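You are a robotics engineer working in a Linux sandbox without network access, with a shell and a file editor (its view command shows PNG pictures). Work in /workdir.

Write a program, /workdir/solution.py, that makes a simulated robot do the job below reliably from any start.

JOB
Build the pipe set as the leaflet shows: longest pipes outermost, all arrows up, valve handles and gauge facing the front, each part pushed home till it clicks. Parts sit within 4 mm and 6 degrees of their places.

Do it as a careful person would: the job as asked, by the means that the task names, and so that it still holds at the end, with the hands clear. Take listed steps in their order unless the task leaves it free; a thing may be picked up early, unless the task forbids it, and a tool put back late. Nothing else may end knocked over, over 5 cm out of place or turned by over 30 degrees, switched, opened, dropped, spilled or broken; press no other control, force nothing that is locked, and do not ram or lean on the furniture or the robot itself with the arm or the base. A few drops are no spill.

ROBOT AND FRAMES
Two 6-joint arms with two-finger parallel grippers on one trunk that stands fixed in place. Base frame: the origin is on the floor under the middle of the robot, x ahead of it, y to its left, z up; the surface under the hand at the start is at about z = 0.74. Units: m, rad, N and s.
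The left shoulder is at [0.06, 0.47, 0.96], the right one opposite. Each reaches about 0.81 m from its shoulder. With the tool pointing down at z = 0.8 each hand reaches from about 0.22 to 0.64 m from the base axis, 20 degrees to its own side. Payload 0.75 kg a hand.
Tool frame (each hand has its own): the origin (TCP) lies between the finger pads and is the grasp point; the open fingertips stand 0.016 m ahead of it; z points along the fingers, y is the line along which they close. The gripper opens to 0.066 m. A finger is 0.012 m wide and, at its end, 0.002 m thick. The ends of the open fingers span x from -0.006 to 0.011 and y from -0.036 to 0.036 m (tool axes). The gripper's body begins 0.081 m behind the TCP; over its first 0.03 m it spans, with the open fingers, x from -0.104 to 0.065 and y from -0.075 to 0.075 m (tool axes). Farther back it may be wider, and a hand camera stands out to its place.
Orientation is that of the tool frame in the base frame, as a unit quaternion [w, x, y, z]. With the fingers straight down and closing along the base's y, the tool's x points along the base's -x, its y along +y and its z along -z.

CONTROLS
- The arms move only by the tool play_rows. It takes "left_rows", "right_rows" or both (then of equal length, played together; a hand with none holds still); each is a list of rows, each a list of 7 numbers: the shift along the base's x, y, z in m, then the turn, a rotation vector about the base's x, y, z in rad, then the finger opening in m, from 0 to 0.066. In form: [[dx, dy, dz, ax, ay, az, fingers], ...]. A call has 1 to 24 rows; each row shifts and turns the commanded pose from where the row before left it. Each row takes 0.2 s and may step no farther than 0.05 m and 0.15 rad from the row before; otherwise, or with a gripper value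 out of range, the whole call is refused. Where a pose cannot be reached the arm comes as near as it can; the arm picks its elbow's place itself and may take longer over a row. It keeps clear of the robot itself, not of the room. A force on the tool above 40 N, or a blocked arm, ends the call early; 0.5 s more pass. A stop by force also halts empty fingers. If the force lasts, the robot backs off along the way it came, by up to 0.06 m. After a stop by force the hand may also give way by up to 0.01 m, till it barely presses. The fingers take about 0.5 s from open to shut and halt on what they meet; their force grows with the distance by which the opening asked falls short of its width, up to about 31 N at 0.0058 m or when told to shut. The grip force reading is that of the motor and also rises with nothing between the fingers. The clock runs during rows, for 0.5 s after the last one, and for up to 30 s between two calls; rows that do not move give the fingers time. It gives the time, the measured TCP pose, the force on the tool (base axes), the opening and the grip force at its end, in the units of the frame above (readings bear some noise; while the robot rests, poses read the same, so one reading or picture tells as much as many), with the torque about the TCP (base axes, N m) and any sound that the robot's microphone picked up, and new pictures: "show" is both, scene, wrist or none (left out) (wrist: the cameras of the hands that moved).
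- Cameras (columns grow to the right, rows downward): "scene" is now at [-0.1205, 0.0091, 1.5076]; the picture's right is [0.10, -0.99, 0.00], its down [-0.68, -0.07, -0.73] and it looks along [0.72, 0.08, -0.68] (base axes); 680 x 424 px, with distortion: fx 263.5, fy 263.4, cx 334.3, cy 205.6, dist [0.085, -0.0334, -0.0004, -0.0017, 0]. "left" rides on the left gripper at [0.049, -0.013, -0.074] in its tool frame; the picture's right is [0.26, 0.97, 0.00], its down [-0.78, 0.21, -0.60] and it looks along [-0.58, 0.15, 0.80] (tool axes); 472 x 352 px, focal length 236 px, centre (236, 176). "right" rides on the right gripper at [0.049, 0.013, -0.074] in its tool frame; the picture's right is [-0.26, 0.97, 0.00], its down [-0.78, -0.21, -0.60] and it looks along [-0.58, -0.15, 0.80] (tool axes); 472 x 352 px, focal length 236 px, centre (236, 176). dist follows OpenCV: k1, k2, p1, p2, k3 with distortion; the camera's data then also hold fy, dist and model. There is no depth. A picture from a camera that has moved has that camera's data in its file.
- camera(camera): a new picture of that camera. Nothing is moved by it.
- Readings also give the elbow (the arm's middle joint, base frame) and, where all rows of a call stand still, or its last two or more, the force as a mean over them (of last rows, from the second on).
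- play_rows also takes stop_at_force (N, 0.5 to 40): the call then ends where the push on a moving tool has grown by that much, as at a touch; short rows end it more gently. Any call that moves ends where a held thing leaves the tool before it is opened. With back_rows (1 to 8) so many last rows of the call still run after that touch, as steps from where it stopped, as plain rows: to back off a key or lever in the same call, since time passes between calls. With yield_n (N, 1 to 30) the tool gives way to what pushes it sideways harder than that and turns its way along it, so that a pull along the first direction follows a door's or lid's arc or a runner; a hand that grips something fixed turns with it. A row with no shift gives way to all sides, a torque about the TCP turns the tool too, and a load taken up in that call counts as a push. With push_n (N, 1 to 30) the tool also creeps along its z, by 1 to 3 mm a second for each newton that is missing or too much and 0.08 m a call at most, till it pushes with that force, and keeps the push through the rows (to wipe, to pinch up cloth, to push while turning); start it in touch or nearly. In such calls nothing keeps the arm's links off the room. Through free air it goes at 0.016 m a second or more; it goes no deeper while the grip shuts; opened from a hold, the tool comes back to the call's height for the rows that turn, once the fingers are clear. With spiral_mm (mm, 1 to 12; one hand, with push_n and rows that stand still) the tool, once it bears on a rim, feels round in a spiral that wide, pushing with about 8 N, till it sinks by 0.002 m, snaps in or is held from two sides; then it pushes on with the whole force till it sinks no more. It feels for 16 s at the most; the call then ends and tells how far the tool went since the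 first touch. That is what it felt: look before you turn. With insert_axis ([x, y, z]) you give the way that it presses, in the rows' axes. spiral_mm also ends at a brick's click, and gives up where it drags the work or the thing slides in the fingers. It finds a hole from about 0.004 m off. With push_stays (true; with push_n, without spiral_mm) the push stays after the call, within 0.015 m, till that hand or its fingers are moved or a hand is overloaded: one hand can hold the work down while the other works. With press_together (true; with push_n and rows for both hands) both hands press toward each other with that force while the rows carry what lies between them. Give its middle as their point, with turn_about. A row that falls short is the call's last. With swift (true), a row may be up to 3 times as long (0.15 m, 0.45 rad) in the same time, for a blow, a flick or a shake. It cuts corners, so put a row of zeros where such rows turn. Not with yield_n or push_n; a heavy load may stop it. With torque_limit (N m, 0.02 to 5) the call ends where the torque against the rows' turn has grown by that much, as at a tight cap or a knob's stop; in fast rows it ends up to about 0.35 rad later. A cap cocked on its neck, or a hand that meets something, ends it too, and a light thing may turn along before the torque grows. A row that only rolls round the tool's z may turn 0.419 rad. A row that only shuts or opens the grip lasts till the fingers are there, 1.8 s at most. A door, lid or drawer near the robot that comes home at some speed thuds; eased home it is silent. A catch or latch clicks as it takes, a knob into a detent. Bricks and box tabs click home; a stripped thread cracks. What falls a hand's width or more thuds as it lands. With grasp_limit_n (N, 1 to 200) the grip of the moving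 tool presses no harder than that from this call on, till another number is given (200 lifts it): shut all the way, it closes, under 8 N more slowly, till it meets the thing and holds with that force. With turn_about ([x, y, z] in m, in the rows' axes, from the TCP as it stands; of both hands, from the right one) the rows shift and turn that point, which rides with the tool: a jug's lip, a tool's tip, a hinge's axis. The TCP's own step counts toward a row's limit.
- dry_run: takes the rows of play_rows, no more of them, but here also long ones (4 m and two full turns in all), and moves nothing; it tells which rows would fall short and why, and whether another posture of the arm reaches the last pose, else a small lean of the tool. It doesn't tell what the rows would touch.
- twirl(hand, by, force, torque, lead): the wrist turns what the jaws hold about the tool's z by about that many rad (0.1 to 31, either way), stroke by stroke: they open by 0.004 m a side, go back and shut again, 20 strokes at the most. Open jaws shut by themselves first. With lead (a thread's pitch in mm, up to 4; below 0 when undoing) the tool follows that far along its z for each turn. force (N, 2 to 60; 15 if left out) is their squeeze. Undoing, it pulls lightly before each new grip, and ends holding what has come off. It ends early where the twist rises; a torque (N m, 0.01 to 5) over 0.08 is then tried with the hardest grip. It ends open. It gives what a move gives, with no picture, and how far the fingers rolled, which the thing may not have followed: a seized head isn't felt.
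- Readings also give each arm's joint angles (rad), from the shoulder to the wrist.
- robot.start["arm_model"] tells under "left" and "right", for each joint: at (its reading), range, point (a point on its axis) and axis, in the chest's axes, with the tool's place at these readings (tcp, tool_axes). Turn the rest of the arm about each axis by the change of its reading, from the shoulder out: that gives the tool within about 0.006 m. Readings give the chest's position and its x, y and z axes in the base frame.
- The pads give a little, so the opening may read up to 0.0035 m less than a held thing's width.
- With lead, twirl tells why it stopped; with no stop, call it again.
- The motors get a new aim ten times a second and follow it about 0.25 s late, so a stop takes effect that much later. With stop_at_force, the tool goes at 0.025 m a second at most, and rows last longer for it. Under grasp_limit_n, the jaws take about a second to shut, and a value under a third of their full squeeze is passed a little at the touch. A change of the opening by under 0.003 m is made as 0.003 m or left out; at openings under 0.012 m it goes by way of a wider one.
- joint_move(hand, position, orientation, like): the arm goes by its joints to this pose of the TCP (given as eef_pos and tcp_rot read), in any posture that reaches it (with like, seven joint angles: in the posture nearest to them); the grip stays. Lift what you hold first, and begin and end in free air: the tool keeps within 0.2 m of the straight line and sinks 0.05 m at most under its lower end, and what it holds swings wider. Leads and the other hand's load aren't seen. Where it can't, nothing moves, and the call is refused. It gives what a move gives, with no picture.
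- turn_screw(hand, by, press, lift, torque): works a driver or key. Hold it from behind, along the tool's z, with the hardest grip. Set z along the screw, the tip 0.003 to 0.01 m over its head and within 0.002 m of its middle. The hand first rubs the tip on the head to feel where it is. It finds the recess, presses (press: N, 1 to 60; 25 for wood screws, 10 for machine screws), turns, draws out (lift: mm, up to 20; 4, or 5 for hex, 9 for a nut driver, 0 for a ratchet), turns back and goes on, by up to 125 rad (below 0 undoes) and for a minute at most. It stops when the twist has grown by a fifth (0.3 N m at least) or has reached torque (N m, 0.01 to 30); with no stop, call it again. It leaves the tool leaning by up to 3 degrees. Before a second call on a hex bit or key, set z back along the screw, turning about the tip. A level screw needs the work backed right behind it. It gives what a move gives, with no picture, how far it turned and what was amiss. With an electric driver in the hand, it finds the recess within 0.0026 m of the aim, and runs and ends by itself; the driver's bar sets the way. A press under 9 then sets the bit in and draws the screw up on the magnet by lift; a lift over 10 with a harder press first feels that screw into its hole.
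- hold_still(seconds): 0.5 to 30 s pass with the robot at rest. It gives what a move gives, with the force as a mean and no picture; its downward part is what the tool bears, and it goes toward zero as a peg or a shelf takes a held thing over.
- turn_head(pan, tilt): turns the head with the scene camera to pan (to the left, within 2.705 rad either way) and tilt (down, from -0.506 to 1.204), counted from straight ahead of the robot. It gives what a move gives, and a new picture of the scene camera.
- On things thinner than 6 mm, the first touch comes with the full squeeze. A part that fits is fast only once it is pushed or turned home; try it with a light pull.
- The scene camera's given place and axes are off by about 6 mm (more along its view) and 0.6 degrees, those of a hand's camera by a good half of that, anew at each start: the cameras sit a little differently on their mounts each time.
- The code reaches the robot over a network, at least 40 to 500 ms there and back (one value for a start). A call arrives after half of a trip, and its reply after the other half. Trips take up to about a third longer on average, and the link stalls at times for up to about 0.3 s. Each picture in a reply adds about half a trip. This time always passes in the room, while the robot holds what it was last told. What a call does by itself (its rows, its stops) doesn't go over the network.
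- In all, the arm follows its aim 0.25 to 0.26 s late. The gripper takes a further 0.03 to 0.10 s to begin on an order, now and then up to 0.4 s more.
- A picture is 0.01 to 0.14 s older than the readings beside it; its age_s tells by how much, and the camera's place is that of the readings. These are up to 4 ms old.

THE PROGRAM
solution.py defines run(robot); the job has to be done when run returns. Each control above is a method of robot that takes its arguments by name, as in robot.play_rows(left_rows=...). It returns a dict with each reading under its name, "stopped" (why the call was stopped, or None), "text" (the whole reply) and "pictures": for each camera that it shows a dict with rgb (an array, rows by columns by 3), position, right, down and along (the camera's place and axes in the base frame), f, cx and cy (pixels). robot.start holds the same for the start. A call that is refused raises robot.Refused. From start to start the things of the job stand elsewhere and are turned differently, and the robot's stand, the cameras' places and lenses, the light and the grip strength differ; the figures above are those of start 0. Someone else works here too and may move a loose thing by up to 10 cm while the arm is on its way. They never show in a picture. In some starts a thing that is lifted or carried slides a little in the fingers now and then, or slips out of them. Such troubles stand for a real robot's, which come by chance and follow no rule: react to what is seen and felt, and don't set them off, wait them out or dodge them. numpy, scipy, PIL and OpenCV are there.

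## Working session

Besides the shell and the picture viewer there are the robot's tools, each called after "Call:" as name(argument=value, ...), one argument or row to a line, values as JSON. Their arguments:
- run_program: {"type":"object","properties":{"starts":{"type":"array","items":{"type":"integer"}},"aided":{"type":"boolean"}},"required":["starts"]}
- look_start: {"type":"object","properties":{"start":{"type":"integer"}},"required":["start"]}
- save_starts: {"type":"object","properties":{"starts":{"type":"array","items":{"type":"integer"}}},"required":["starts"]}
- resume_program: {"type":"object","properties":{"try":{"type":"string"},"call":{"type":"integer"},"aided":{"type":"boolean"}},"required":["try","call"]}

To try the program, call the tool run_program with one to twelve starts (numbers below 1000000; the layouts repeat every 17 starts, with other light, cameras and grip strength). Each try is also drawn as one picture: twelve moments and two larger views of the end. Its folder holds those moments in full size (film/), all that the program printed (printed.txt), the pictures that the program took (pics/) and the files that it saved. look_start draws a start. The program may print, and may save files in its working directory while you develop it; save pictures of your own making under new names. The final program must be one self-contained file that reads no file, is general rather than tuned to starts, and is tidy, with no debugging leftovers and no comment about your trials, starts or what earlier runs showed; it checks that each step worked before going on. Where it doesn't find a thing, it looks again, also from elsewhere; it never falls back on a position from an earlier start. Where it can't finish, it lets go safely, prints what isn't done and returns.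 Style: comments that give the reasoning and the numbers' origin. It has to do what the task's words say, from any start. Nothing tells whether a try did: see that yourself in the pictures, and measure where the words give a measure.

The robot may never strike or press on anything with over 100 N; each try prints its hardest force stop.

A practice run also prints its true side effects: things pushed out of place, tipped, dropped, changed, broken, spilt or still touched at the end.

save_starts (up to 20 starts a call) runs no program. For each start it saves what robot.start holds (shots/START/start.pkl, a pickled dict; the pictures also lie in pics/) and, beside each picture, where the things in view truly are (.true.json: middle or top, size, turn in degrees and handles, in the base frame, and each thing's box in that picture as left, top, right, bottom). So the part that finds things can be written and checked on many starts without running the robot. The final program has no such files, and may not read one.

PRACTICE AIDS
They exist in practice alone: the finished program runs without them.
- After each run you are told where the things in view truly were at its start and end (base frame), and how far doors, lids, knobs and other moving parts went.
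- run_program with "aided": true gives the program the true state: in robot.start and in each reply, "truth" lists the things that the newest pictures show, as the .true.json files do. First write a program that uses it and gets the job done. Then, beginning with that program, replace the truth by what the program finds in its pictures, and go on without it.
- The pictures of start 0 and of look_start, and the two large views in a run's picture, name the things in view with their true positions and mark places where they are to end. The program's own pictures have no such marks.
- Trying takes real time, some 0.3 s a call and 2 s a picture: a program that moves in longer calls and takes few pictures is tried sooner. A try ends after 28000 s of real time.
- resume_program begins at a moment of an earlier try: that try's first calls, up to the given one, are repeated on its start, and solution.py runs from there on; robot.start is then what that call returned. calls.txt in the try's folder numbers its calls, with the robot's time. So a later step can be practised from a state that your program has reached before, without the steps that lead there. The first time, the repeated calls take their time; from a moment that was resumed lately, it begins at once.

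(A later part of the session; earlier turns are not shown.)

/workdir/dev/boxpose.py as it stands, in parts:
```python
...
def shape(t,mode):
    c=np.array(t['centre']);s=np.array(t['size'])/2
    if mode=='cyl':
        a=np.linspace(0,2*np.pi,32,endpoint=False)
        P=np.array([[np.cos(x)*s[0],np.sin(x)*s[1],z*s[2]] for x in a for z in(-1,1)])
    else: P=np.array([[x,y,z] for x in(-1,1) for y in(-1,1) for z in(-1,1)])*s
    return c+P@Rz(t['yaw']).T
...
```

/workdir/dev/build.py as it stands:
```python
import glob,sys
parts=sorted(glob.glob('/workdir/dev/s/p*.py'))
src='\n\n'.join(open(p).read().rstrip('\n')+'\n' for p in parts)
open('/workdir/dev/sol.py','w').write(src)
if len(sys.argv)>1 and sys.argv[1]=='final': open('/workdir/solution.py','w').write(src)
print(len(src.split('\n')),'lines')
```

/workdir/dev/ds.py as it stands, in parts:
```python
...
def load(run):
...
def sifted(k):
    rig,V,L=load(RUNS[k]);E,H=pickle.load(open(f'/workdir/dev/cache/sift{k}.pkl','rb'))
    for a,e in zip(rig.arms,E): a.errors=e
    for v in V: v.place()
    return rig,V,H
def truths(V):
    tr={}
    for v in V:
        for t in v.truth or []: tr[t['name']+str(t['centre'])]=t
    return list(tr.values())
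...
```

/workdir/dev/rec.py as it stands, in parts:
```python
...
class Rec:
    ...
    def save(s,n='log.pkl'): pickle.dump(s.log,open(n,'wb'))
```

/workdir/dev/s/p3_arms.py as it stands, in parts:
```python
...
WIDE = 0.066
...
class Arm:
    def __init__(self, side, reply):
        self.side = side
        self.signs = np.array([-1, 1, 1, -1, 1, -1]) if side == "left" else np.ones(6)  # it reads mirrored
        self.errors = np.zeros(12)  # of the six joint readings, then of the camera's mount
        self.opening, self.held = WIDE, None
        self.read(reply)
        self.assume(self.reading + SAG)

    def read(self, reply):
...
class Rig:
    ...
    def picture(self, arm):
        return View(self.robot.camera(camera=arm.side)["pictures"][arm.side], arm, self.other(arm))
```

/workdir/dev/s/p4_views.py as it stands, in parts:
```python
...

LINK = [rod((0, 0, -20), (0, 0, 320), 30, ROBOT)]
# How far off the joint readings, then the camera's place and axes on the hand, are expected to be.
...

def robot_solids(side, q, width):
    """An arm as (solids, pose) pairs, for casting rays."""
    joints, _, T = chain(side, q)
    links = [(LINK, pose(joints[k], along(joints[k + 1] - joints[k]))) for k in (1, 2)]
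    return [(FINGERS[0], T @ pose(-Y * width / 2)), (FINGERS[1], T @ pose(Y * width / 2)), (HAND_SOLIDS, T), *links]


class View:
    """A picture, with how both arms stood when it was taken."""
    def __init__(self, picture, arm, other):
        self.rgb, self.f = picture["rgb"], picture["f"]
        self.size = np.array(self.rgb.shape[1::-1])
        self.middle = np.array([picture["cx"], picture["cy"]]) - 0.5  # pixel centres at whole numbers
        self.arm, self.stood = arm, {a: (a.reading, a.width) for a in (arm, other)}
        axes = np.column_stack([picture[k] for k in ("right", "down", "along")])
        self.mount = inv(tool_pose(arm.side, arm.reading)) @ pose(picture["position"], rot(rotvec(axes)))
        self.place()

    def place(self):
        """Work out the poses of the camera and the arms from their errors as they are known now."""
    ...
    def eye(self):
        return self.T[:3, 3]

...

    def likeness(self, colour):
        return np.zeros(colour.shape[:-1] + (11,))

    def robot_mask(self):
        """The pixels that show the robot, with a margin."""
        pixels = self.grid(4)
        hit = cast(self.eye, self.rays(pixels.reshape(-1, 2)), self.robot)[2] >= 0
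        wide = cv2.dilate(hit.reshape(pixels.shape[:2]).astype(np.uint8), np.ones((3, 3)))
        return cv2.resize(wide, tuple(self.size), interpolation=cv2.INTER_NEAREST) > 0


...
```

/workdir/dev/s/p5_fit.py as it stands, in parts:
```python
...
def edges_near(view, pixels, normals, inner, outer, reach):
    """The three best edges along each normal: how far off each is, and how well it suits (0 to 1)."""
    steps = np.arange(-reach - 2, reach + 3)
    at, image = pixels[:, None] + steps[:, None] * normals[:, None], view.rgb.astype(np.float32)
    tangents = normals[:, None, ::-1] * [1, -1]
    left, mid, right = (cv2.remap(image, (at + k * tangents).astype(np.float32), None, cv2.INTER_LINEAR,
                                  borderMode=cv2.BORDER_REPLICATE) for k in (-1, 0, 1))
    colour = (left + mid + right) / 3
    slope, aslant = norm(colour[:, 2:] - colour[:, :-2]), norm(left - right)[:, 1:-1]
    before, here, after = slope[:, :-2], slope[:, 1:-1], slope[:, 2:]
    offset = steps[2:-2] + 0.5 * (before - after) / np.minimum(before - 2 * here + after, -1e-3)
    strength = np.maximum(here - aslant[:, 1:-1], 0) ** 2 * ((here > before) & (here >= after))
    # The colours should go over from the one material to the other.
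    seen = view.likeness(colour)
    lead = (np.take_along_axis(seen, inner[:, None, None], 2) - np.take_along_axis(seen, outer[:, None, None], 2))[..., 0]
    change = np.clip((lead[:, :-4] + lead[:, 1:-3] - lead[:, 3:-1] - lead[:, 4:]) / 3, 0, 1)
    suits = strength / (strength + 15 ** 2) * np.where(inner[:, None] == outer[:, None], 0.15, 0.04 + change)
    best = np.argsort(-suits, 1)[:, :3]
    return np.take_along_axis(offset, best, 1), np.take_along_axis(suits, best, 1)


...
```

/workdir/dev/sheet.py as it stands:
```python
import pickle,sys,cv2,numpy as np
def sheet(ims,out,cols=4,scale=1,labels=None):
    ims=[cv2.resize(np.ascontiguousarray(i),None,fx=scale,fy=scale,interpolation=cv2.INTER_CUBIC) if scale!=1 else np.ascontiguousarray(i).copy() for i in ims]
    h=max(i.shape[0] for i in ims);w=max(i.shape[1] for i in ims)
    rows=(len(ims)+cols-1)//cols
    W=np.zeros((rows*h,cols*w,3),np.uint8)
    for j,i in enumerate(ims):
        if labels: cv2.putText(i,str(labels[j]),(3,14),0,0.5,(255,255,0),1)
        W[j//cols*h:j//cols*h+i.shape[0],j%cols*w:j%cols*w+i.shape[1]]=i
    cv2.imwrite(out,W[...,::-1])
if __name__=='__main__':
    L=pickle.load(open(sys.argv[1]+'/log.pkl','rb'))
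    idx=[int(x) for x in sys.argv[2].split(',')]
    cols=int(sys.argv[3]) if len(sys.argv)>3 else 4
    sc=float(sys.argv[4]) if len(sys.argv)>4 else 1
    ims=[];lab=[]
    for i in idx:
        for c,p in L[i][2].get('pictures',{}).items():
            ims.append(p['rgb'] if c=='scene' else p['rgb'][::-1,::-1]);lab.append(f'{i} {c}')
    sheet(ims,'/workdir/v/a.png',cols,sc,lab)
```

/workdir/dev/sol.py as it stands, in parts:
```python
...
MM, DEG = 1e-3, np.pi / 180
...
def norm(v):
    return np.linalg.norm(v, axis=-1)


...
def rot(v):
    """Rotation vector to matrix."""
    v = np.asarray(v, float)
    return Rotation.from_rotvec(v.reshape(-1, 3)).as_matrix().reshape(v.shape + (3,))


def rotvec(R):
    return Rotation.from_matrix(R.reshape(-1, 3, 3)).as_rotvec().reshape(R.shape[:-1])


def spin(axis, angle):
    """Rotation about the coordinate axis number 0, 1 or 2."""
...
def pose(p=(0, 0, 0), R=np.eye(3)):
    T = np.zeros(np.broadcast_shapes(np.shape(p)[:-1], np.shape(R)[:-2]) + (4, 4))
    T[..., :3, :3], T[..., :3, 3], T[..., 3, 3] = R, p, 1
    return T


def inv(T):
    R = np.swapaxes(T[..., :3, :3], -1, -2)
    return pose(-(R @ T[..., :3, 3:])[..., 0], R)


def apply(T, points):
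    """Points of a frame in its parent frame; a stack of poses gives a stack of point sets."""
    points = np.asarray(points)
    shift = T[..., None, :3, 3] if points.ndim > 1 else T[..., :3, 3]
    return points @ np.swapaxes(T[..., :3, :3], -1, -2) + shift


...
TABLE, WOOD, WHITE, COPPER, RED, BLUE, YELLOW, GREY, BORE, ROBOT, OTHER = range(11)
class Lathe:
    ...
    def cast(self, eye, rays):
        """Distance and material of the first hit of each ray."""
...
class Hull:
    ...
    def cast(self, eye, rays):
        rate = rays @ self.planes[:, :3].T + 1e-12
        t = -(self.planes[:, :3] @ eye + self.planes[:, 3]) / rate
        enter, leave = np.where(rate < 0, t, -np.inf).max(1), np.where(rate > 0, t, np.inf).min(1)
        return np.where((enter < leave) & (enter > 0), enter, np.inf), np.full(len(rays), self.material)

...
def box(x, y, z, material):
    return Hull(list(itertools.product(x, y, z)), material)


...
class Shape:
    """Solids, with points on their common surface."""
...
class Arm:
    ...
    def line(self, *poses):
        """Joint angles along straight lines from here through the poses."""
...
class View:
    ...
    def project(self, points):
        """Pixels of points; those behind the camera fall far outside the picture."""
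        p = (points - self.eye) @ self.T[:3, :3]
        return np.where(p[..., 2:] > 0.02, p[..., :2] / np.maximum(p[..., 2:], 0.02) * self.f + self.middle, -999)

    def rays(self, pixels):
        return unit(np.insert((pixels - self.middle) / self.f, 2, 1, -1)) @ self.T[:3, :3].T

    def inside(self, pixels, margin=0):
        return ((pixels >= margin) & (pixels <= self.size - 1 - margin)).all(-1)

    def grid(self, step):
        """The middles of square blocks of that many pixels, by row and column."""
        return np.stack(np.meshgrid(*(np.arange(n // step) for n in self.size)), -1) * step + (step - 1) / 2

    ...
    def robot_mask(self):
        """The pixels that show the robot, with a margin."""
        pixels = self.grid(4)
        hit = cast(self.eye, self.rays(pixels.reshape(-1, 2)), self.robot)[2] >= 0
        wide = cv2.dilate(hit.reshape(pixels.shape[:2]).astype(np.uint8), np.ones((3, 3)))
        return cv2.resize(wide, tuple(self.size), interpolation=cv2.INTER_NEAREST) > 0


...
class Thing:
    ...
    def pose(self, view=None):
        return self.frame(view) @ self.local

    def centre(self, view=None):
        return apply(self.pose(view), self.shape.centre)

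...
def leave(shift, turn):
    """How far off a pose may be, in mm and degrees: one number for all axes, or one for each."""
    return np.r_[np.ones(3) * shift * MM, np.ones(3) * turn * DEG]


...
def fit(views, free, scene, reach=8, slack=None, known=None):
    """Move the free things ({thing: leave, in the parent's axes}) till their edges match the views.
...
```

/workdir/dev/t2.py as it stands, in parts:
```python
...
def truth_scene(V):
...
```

```bash
cd /workdir/dev; cat > t4.py <<'E'
import numpy as np,cv2
D=np.vstack([np.load(f'cache/col{k}.npy') for k in range(17)]).astype(float)
C=[(0,160,0),(255,160,0),(0,200,200),(120,60,20),(255,0,0),(0,0,255),(200,200,0),(120,120,120),(0,0,0),(255,0,255),(255,180,180)]
def feat(c): 
    l=np.log(c+12); return np.c_[l[:,0]-l[:,1],l[:,2]-l[:,1],np.log(c.mean(1)+12)]
F=feat(D[:,:3]);key=D[:,5]*100+D[:,4];G=F.copy();tabs=[]
for k in np.unique(key):
    i=key==k;t=i&(D[:,3]==0)
    if t.sum()>50: m=np.median(F[t],0);G[i]-=m;tabs.append([k//100,k%2,*m])
    else: G[i]=99
tabs=np.array(tabs)
for s in range(17): print(s,*[np.round(np.r_[tabs[(tabs[:,0]==s)&(tabs[:,1]==a),2:].mean(0),tabs[(tabs[:,0]==s)&(tabs[:,1]==a),2:].std(0)],2) for a in (0,1)])
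def plot(x,y,m,xr,yr):
    im=np.full((600,700,3),255,np.uint8);px=lambda x:((x-xr[0])/(xr[1]-xr[0])*700);py=lambda y:(600-(y-yr[0])/(yr[1]-yr[0])*600)
    for g in np.arange(-3,7,.5):
        cv2.line(im,(int(px(g)),0),(int(px(g)),600),(220,220,220));cv2.line(im,(0,int(py(g))),(700,int(py(g))),(220,220,220))
        cv2.putText(im,str(g),(int(px(g)),595),0,.4,(0,0,0));cv2.putText(im,str(g),(0,int(py(g))),0,.4,(0,0,0))
    for a,b,c in zip(px(x),py(y),m):
        if 0<a<699 and 0<b<599: im[int(b):int(b)+2,int(a):int(a)+2]=C[int(c)]
    return im
i=np.random.permutation(np.concatenate([np.random.permutation(np.flatnonzero(D[:,3]==m))[:2500] for m in (9,0,1,2,4,5,3,6,8)]))
im=np.hstack([plot(G[i,0],G[i,1],D[i,3],(-1,2.2),(-1.5,1.2)),plot(G[i,0]-.5*G[i,1],G[i,2],D[i,3],(-1.2,2.2),(-2,1.3))])
cv2.imwrite('/workdir/v/a.png',im[...,::-1])
E
python3 t4.py
```

```text
0 [-0.16 -0.15  4.66  0.01  0.    0.11] [-0.16 -0.18  4.66  0.01  0.01  0.06]
1 [-0.1  -0.16  4.59  0.01  0.    0.12] [-0.12 -0.17  4.4   0.01  0.01  0.07]
2 [-0.15 -0.1   4.58  0.    0.    0.09] [-0.12 -0.14  4.37  0.    0.    0.05]
3 [-0.14 -0.14  4.7   0.01  0.    0.1 ] [-0.11 -0.17  4.57  0.01  0.01  0.07]
4 [-0.06 -0.16  4.71  0.01  0.    0.11] [-0.07 -0.16  4.57  0.12  0.07  0.04]
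5 [-0.16 -0.12  4.55  0.01  0.    0.09] [-0.15 -0.11  4.6   0.12  0.07  0.03]
6 [-0.18 -0.13  4.57  0.    0.    0.08] [-0.12 -0.18  4.43  0.01  0.    0.06]
7 [-0.21 -0.05  4.6   0.01  0.    0.11] [-0.2  -0.06  4.46  0.12  0.07  0.04]
8 [-0.2  -0.05  4.66  0.01  0.    0.09] [-0.21 -0.05  4.51  0.01  0.01  0.07]
9 [-0.17 -0.09  4.6   0.    0.    0.07] [-0.2  -0.07  4.51  0.01  0.    0.04]
10 [-0.14 -0.15  4.59  0.01  0.    0.11] [-0.11 -0.18  4.44  0.12  0.07  0.07]
11 [-0.12 -0.14  4.53  0.    0.    0.07] [-0.11 -0.14  4.42  0.01  0.01  0.06]
12 [-0.14 -0.13  4.62  0.01  0.    0.1 ] [-0.14 -0.14  4.47  0.01  0.01  0.04]
13 [-0.17 -0.09  4.68  0.01  0.    0.08] [-0.16 -0.13  4.45  0.    0.    0.06]
14 [-0.18 -0.11  4.78  0.    0.01  0.09] [-0.15 -0.12  4.69  0.01  0.01  0.08]
15 [-0.12 -0.12  4.74  0.01  0.    0.16] [-0.08 -0.17  4.63  0.11  0.06  0.03]
16 [-0.15 -0.14  4.58  0.01  0.01  0.19] [-0.11 -0.16  4.48  0.04  0.01  0.05]
```

View /workdir/v/a.png

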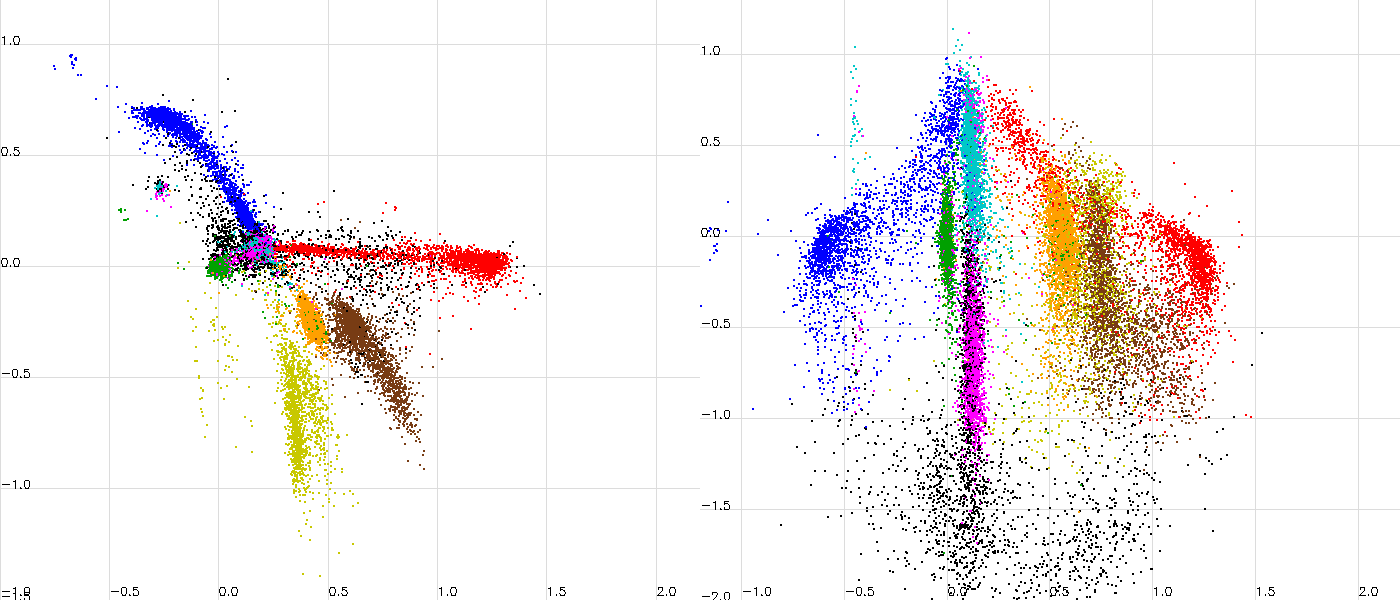

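```bash
cd /workdir/dev; cat > t4.py <<'E'
import numpy as np,cv2
np.set_printoptions(precision=3,suppress=True,linewidth=200)
D=np.vstack([np.load(f'cache/col{k}.npy') for k in range(17)]).astype(float)
R=[]
for s in range(17):
  for a in (0,1):
    d=D[(D[:,5]==s)&(D[:,4]%2==a)];row=[]
    for m in (9,2,0,1,4,5):
        c=d[d[:,3]==m,:3]
        if m==9: c=c[c.mean(1)<np.percentile(c.mean(1),60)];c=c.mean(0)[None]
        c=c+.5;row.append(np.median(np.c_[np.log(c[:,0]/c[:,1]),np.log(c[:,2]/c[:,1]),np.log(c.mean(1))],0))
    R.append(row)
R=np.array(R)
for ref in (None,0,2):
    X=R-(R[:,ref:ref+1] if ref is not None else 0);print(ref);print(np.c_[X.mean(0),X.std(0)])
E
python3 t4.py
```

```text
None
[[ 0.031 -0.048  3.509  0.048  0.053  0.142]
 [ 0.021 -0.023  4.937  0.037  0.041  0.119]
 [-0.169 -0.143  4.435  0.042  0.045  0.114]
 [ 0.31  -0.437  4.465  0.041  0.048  0.126]
 [ 1.103 -0.101  4.381  0.077  0.054  0.157]
 [-0.338  0.528  4.4    0.091  0.068  0.12 ]]
0
[[ 0.     0.     0.     0.     0.     0.   ]
 [-0.01   0.025  1.429  0.011  0.014  0.064]
 [-0.199 -0.094  0.927  0.011  0.011  0.073]
 [ 0.28  -0.389  0.956  0.01   0.02   0.07 ]
 [ 1.073 -0.053  0.872  0.071  0.027  0.153]
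 [-0.368  0.576  0.892  0.071  0.05   0.122]]
2
[[ 0.199  0.094 -0.927  0.011  0.011  0.073]
 [ 0.19   0.12   0.502  0.009  0.007  0.045]
 [ 0.     0.     0.     0.     0.     0.   ]
 [ 0.479 -0.295  0.03   0.012  0.021  0.048]
 [ 1.272  0.042 -0.054  0.076  0.029  0.161]
 [-0.169  0.671 -0.035  0.073  0.05   0.132]]
```

```bash
cd /workdir/dev; cat > t4.py <<'E'
from ds import *
out=[];rows=[]
for k in range(17):
    rig,V,H=sifted(k);D=np.load(f'cache/col{k}.npy').astype(float)
    pl=[t for t in truths(V) if 'plug' in t['name']][0]
    for i,v in enumerate(V):
        g=v.grid(4);w=cast(v.eye,v.rays(g.reshape(-1,2)),v.robot)[2];own=(w>=0)&(w<2)
        c=cv2.resize(v.rgb,None,fx=.25,fy=.25,interpolation=cv2.INTER_AREA).reshape(-1,3)[own].astype(float)
        L=c.sum(1);ref=c[L<np.median(L)].mean(0)
        d=D[D[:,4]==i];x=d[:,:3]*ref.mean()/ref
        t=x[d[:,3]==0];wh=x[d[:,3]==2]
        if len(t)>100 and len(wh)>50: 
            t=np.median(t,0);rows.append([np.log(t[0]/t[1]),np.log(t[2]/t[1]),np.log(t.mean()),np.log(np.median(wh)),np.log(ref.mean())])
        out.append(np.c_[x,d[:,3],np.full(len(x),ref.mean())])
        u=v.project(np.array(pl['centre']))
        if v.inside(u,12):
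            u=u.astype(int);p=v.rgb[u[1]-8:u[1]+9,u[0]-8:u[0]+9].reshape(-1,3)*ref.mean()/ref
            if not v.robot_mask()[u[1],u[0]]:
                p=p[(np.log(p[:,0]/p[:,1])>-.1)&(abs(np.log(p[:,2]/p[:,1]))<.2)];out.append(np.c_[p,np.full(len(p),7),np.full(len(p),ref.mean())])
R=np.array(rows);print(np.median(R,0),np.median(abs(R-np.median(R,0)),0)*1.48);X=R[:,2:4]-R[:,4:];print(np.median(X,0),np.median(abs(X-np.median(X,0)),0)*1.48)
np.save('cache/colall.npy',np.vstack(out).astype(np.float32))
E
python3 t4.py; cat > t5.py <<'E'
import numpy as np
np.set_printoptions(precision=3,suppress=True,linewidth=200)
D=np.load('cache/colall.npy')
N='TABLE WOOD WHITE COPPER RED BLUE YELLOW GREY BORE ROBOT OTHER'.split()
for m in range(10):
    d=D[D[:,3]==m];c=d[:,:3];l=np.log(c+12);F=np.c_[l[:,0]-l[:,1],l[:,2]-l[:,1],np.log(c.mean(1)+12)]
    mu=np.median(F,0);e=mu[:2]/np.linalg.norm(mu[:2]);G=np.c_[F[:,:2]@e,F[:,:2]@[-e[1],e[0]],F[:,2]]
    print(N[m],len(c),mu,*[np.percentile(G[:,k],[5,16,50,84,95]) for k in range(3)])
E
python3 t5.py
```

```text
[-0.2  -0.1   4.43  4.94  3.46] [0.03 0.02 0.16 0.16 0.22]
[0.98 1.48] [0.13 0.13]
TABLE 163200 [-0.175 -0.084  4.558] [-0.09   0.154  0.193  0.214  0.227] [-0.039 -0.022 -0.002  0.022  0.411] [4.208 4.375 4.558 4.753 4.935]
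WOOD 149746 [ 0.249 -0.336  4.582] [0.31  0.364 0.418 0.462 0.492] [-0.04  -0.023  0.002  0.028  0.046] [4.036 4.308 4.582 4.791 4.923]
WHITE 128050 [-0.007  0.023  5.011] [-0.027 -0.003  0.024  0.049  0.065] [-0.04  -0.019 -0.001  0.015  0.027] [4.507 4.728 5.011 5.24  5.378]
COPPER 13920 [ 0.447 -0.383  4.235] [0.458 0.512 0.583 0.824 0.957] [-0.139 -0.086 -0.003  0.038  0.065] [3.698 3.881 4.235 4.594 4.786]
RED 35611 [ 0.931 -0.046  4.503] [0.146 0.281 0.932 1.062 1.098] [-0.086 -0.043 -0.005  0.023  0.044] [4.048 4.293 4.503 4.972 5.221]
BLUE 34934 [-0.308  0.517  4.595] [0.104 0.179 0.605 0.745 0.78 ] [-0.063 -0.042  0.001  0.073  0.111] [4.099 4.358 4.595 5.07  5.279]
YELLOW 1618 [ 0.192 -0.74   4.283] [0.411 0.578 0.774 0.962 1.072] [-0.07  -0.045  0.001  0.074  0.113] [3.547 3.852 4.283 4.728 4.884]
GREY 23751 [-0.042  0.054  4.542] [-0.015  0.039  0.068  0.09   0.104] [-0.036 -0.022 -0.002  0.026  0.052] [4.087 4.312 4.542 4.779 5.05 ]
BORE 12478 [-0.002  0.004  3.345] [-0.483 -0.246  0.007  0.06   0.258] [-0.537 -0.308 -0.006  0.076  0.155] [2.684 2.868 3.345 4.134 4.47 ]
ROBOT 163200 [-0.002  0.003  3.978] [-0.038 -0.018  0.006  0.029  0.049] [-0.046 -0.027 -0.     0.032  0.148] [3.496 3.663 3.978 4.49  5.177]/workdir/dev/t4.py:19: RuntimeWarning: divide by zero encountered in divide
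  p=p[(np.log(p[:,0]/p[:,1])>-.1)&(abs(np.log(p[:,2]/p[:,1]))<.2)];out.append(np.c_[p,np.full(len(p),7),np.full(len(p),ref.mean())])
/workdir/dev/t4.py:19: RuntimeWarning: invalid value encountered in divide
  p=p[(np.log(p[:,0]/p[:,1])>-.1)&(abs(np.log(p[:,2]/p[:,1]))<.2)];out.append(np.c_[p,np.full(len(p),7),np.full(len(p),ref.mean())])
/workdir/dev/t4.py:19: RuntimeWarning: divide by zero encountered in log
  p=p[(np.log(p[:,0]/p[:,1])>-.1)&(abs(np.log(p[:,2]/p[:,1]))<.2)];out.append(np.c_[p,np.full(len(p),7),np.full(len(p),ref.mean())])
```

```bash
cd /workdir; python3 - <<'E'
p='/workdir/dev/s/p4_views.py';s=open(p).read()
s=s.replace('''    def likeness(self, colour):
        return np.zeros(colour.shape[:-1] + (11,))

''','')
s=s.replace('''def robot_solids(''','''# The looks of each material, from pictures in various light: log red / green, log blue / green and
# log brightness; then their spread in saturation, hue and brightness.
LOOKS = np.array([(0, 0, 0, 0.03, 0.02, 0.27), (0.25, -0.335, 4.55, 0.055, 0.028, 0.3),
                  (-0.005, 0.02, 5.05, 0.028, 0.024, 0.3), (0.49, -0.42, 4.25, 0.14, 0.06, 0.38),
                  (0.9, -0.045, 4.45, 0.2, 0.05, 0.3), (-0.31, 0.52, 4.5, 0.15, 0.06, 0.3),
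                  (0.19, -0.76, 4.4, 0.17, 0.06, 0.45), (-0.04, 0.055, 4.5, 0.025, 0.022, 0.25),
                  (0, 0, 3.0, 0.25, 0.25, 0.35), (0, 0, 3.75, 0.03, 0.03, 0.22)])


class Palette:
    """Tells materials by their colour in one camera.

    The fingers are a neutral black and always in view, so they show the cast of the light. The
    table's colour is whatever most of the table shows.
    """

    def __init__(self):
        self.fingers, self.tables = [], []

    def features(self, colour):
        colour = colour * (32 / np.mean(self.fingers, 0)).astype(np.float32)
        red, green, blue = np.moveaxis(np.log(colour + 12), -1, 0)
        return np.stack([red - green, blue - green, np.log(colour.mean(-1) + 12)], -1)

    def learn(self, view):
        colour, rays = view.blocks(8).reshape(-1, 3), view.rays(view.grid(8).reshape(-1, 2))
        which = cast(view.eye, rays, view.robot)[2]
        fingers = colour[(which == 0) | (which == 1)]
        self.fingers.append(fingers[fingers.sum(1) <= np.median(fingers.sum(1))].mean(0))
        spot = view.eye + rays * (TABLE_Z - view.eye[2]) / np.minimum(rays[:, 2:], -1e-3)
        self.tables.append(colour[(which < 0) & (abs(spot[:, 0] - 0.42) < 0.15) & (abs(spot[:, 1]) < 0.55)])
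        self.looks = LOOKS.astype(np.float32)
        self.looks[TABLE, :3] = self.features(np.median(np.vstack(self.tables), 0))

    def likeness(self, colour):
        """For each colour, the chance of each material; the last is anything else."""
        a, b, light = np.moveaxis(self.features(colour)[..., None, :] - self.looks[:, :3], -1, 0)
        hue, spreads = np.arctan2(self.looks[:, 1], self.looks[:, 0]), self.looks[:, 3:].T
        far = (((a * np.cos(hue) + b * np.sin(hue)) / spreads[0]) ** 2
               + ((b * np.cos(hue) - a * np.sin(hue)) / spreads[1]) ** 2 + (light / spreads[2]) ** 2)
        chance = np.insert((1 + far / 7) ** -5 / spreads.prod(0), OTHER, 4, -1)  # a bell with long tails
        return chance / chance.sum(-1, keepdims=True)


def robot_solids(''')
s=s.replace("LINK = [rod","TABLE_Z = 0.74\nLINK = [rod")
s=s.replace('''[picture["position"], rot(rotvec(axes)))
        self.place()''','XX')
s=s.replace('''rot(rotvec(axes)))
        self.place()
''','''rot(rotvec(axes)))
        self.place()
        arm.palette.learn(self)
''')
s=s.replace('''    def robot_mask(self):''','''    def blocks(self, step):
        """The mean colour of those blocks."""
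        return cv2.resize(self.rgb, tuple(self.size // step), interpolation=cv2.INTER_AREA).astype(np.float32)

    def robot_mask(self):''')
open(p,'w').write(s)
p='/workdir/dev/s/p5_fit.py';s=open(p).read()
s=s.replace("view.likeness(colour)","view.arm.palette.likeness(colour)")
open(p,'w').write(s)
p='/workdir/dev/s/p3_arms.py';s=open(p).read()
s=s.replace("self.opening, self.held = WIDE, None","self.opening, self.held, self.palette = WIDE, None, Palette()")
open(p,'w').write(s)
E
python3 dev/build.py; cd dev; cat >> ds.py <<'E'
COL=np.array([(0,110,0),(230,150,40),(255,255,255),(130,50,10),(255,0,0),(0,0,255),(255,255,0),(130,130,170),(0,0,0),(90,0,90),(255,150,200)])
def classes(v): return (v.arm.palette.likeness(v.rgb.astype(np.float32))@COL).astype(np.uint8)[::-1,::-1]
E
python3 - <<'E'
import sys; sys.path.insert(0,'/workdir/dev')
from ds import *
ims=[]
for k,ii in ((11,(13,14)),(15,(8,21)),(9,(19,3))):
    rig,V,H=sifted(k)
    for i in ii: ims+=[V[i].rgb[::-1,::-1],classes(V[i])]
sheet(ims,'/workdir/v/a.png',4,1)
E
```

```text
934 lines
```

View /workdir/v/a.png

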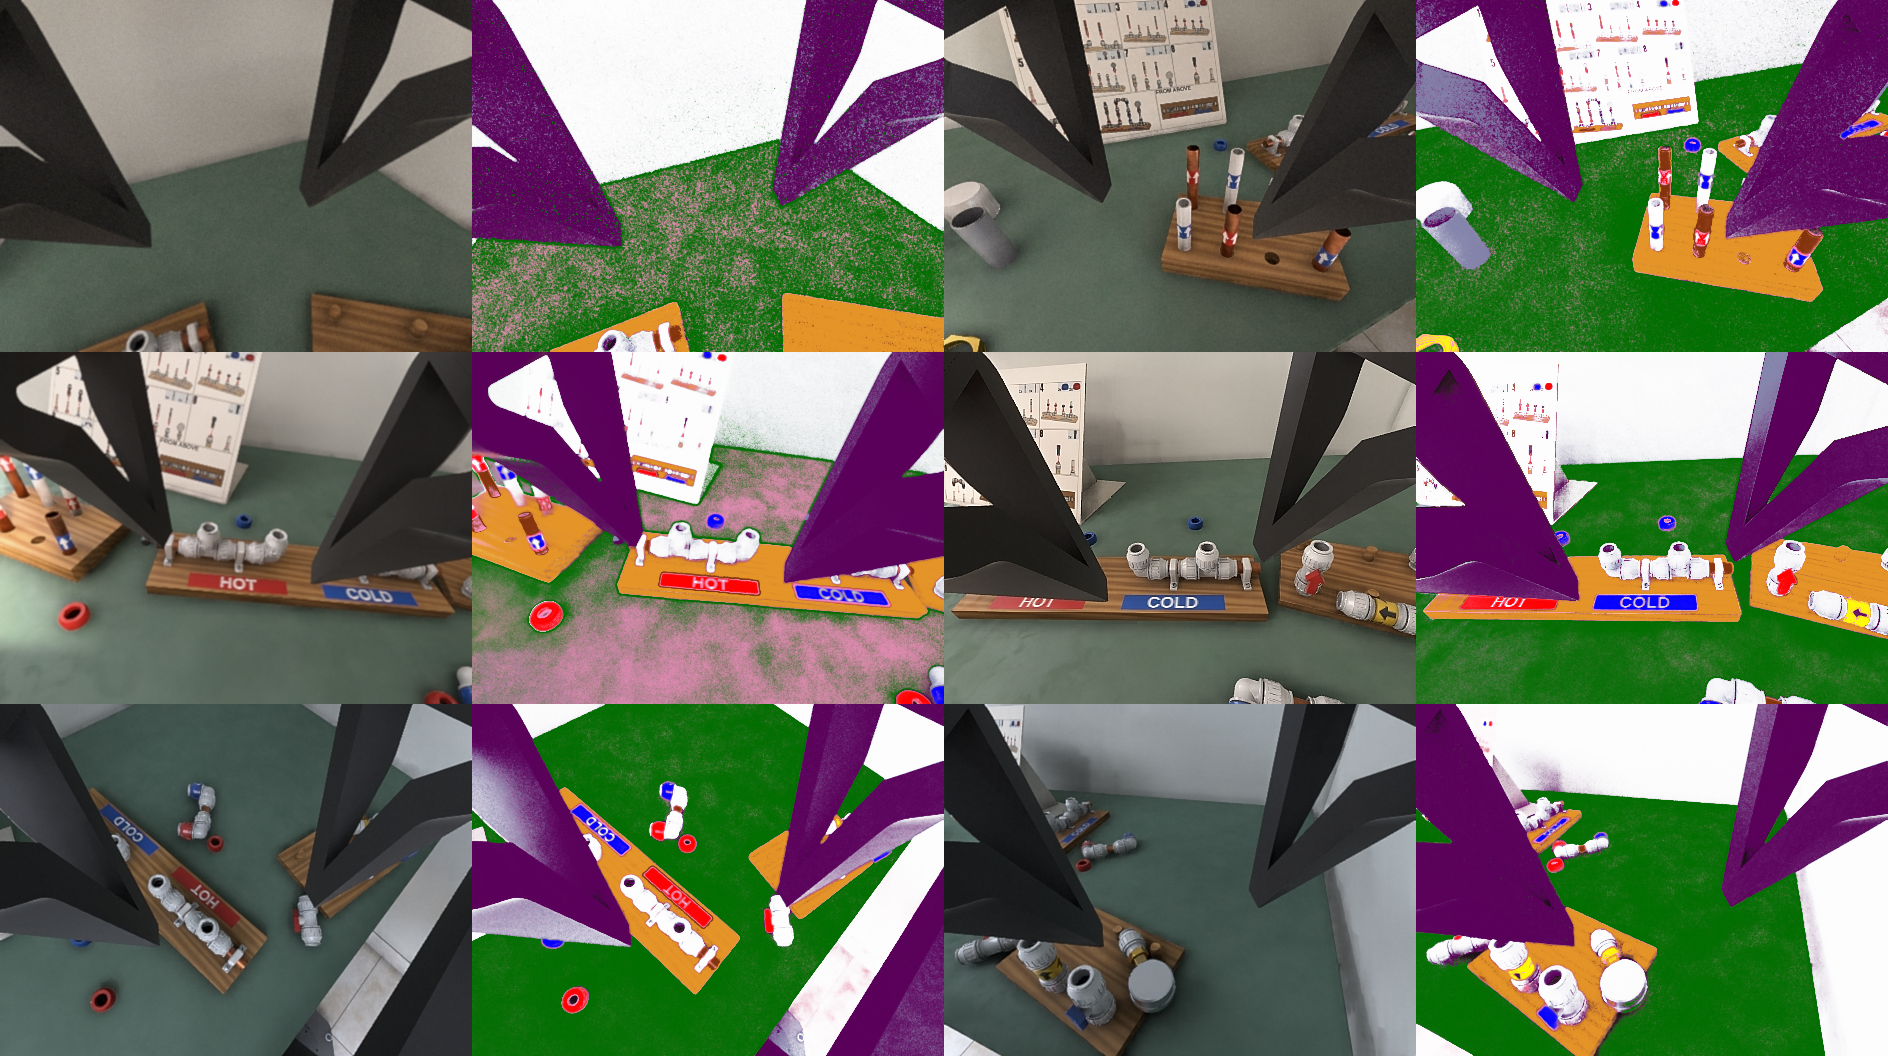

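```bash
cd /workdir; python3 - <<'E'
p='/workdir/dev/s/p4_views.py';s=open(p).read()
s=s.replace('''        self.looks = LOOKS.astype(np.float32)
        self.looks[TABLE, :3] = self.features(np.median(np.vstack(self.tables), 0))
''','''        table = self.features(np.vstack(self.tables[:12]))
        for _ in range(3):
            off = norm(table[:, :2] - np.median(table[:, :2], 0))
            table = table[off <= np.quantile(off, 0.65)]
        self.looks = LOOKS.astype(np.float32)
        self.looks[TABLE, :3] = np.median(table, 0)
''').replace("(0, 0, 0, 0.03, 0.02, 0.27)","(0, 0, 0, 0.035, 0.028, 0.3)")
open(p,'w').write(s)
E
python3 dev/build.py; cd dev; cat >> ds.py <<'E'
def rectify(v,T,x,z,y=0,k=6):
    """Picture resampled on the plane y=const of frame T; x,z ranges in mm."""
    X_,Z_=np.meshgrid(np.arange(x[0],x[1],1/k),np.arange(z[1],z[0],-1/k))
    P=apply(T,np.stack([X_,0*X_+y,Z_],-1).reshape(-1,3)*MM);u=v.project(P).reshape(*X_.shape,2).astype(np.float32)
    return cv2.remap(v.rgb,u,None,cv2.INTER_CUBIC)
def ticks(im,x,z,k=6,step=10):
    im=np.ascontiguousarray(im)
    for a in range(-200,200,step):
        if x[0]<=a<x[1]: c=int((a-x[0])*k);im[::4,c]=(0,255,255);cv2.putText(im,str(a),(c+1,im.shape[0]-3),0,.35,(0,255,255))
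        if z[0]<a<=z[1]: r=int((z[1]-a)*k);im[r,::4]=(0,255,255);cv2.putText(im,str(a),(1,r-1),0,.35,(0,255,255))
    return im
E
cat > t6.py <<'E'
from t2 import *
def fitted(k):
    rig,V,H=sifted(k);S=truth_scene(V)
    root=Thing('root',Shape([box((400,401),(0,1),(-1,0),WOOD)]),np.eye(4))
    for s in S: s.parent=root
    fit(V,{root:leave([6,6,4],[.1,.1,.3])},S,10)
    fit(V,{root:leave(2,.2),**{s:leave([2,2,.05],[.3,.3,1]) for s in S}},S,4,known=H)
    return rig,V,S
if __name__=='__main__':
  acc={}
  for k in (0,1,2,3,5,6,8,10,12,13):
    rig,V,S=fitted(k)
    for s in S:
        T=s.pose();c=s.centre()
        for v in V:
            u=v.project(apply(T,s.shape.points[::20]))
            if not v.inside(u,2).all(): continue
            w=cast(v.eye,v.rays(u),[(t.shape.solids,t.pose()) for t in [s]+[t for t in S if t is not s]]+v.robot)[2]
            if (w>0).mean()>(.35 if 'pipe' in s.name else .05): continue
            e=apply(inv(T),v.eye)-s.shape.centre;el=np.arctan2(e[2],norm(e[:2]))
            acc.setdefault(s.name,[]).append((k,norm(e),el,np.arctan2(e[0],-e[1]),T,v.rgb,v.T,v.f,v.middle))
  pickle.dump(acc,open('cache/acc.pkl','wb'))
E
OMP_NUM_THREADS=1 python3 t6.py; cat > t7.py <<'E'
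from t2 import *
acc=pickle.load(open('cache/acc.pkl','rb'))
def mk(r):
    v=View.__new__(View);v.rgb,v.T,v.f,v.middle=r[5:];return v
ims=[]
for n in [n for n in acc if 'pipe' in n]:
    R=sorted(acc[n],key=lambda r:r[1]/np.cos(r[2]))[:8]
    im=np.mean([rectify(mk(r),r[4]@pose(R=spin(2,r[3])),(-12,12),(15,125),-7.5) for r in R],0).astype(np.uint8)
    ims.append(ticks(im,(-12,12),(15,125)));ims.append(rectify(mk(R[0]),R[0][4]@pose(R=spin(2,R[0][3])),(-12,12),(15,125),-7.5));print(n)
sheet(ims,'/workdir/v/a.png',12,1)
E
python3 t7.py
```

```text
938 lines
red taped copper pipe
blue taped copper pipe
long copper pipe
long plastic pipe
red taped plastic pipe
blue taped plastic pipe
```

View /workdir/v/a.png

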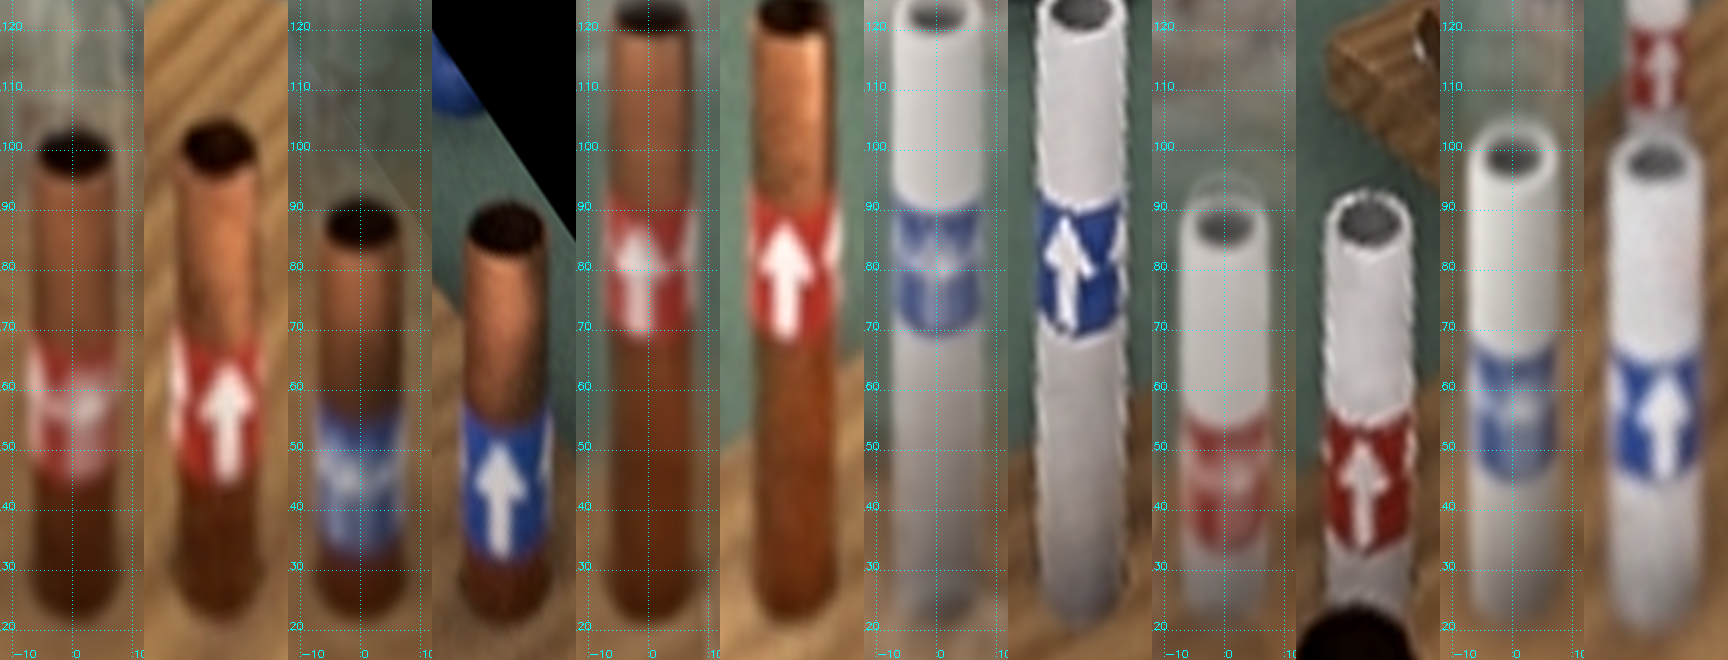

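```bash
cd /workdir/dev; cat > t7.py <<'E'
from t2 import *
acc=pickle.load(open('cache/acc.pkl','rb'))
def mk(r):
    v=View.__new__(View);v.rgb,v.T,v.f,v.middle=r[5:];return v
def best(names,az,wt=1,n=1):
    R=[r for nm in names for r in acc[nm]]
    return sorted(R,key=lambda r:r[1]/np.cos(r[2])*(1+wt*(abs(r[3])-az)**2))[:n]
ims=[];k=5
def add(r,yaw,y,x=(-30,30),z=(-3,108)):
    ims.append(ticks(rectify(mk(r),r[4]@pose(R=spin(2,yaw)),x,z,y,k),x,z,k));print(len(ims),r[0],round(r[1],2),np.degrees([r[2],r[3]]))
VV=['red service valve','blue service valve']
for r in best(VV,0,2,2): add(r,0,-24)
for r in best(VV,1.57,3,2): add(r,np.sign(r[3])*np.pi/2,0)
for r in best(['check valve'],0,0,2): add(r,r[3],-11.4)
for r in best(['push-on gauge'],0,2,2): add(r,0,-15)
for r in best(['push-on gauge'],0,0,1): add(r,r[3],-8)
for r in best(['push-on gauge'],1.57,3,2): add(r,np.sign(r[3])*np.pi/2,0)
for r in best(['red collet cover'],0,0,1): add(r,r[3],-14.5)
sheet(ims,'/workdir/v/a.png',6,1)
E
python3 t7.py
```

```text
1 2 0.27 [53.57  2.33]
2 8 0.35 [39.28 -8.82]
3 2 0.4 [53.35 93.75]
4 6 0.37 [ 58.92 -92.14]
5 2 0.28 [ 50.85 -19.47]
6 5 0.32 [ 44.35 -17.81]
7 3 0.33 [41.27 13.46]
8 5 0.35 [38.33 17.61]
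9 1 0.29 [ 46.38 -54.79]
10 3 0.36 [ 52.75 -81.64]
11 1 0.36 [ 58.47 -78.66]
12 13 0.33 [ 50.9  -53.11]
```

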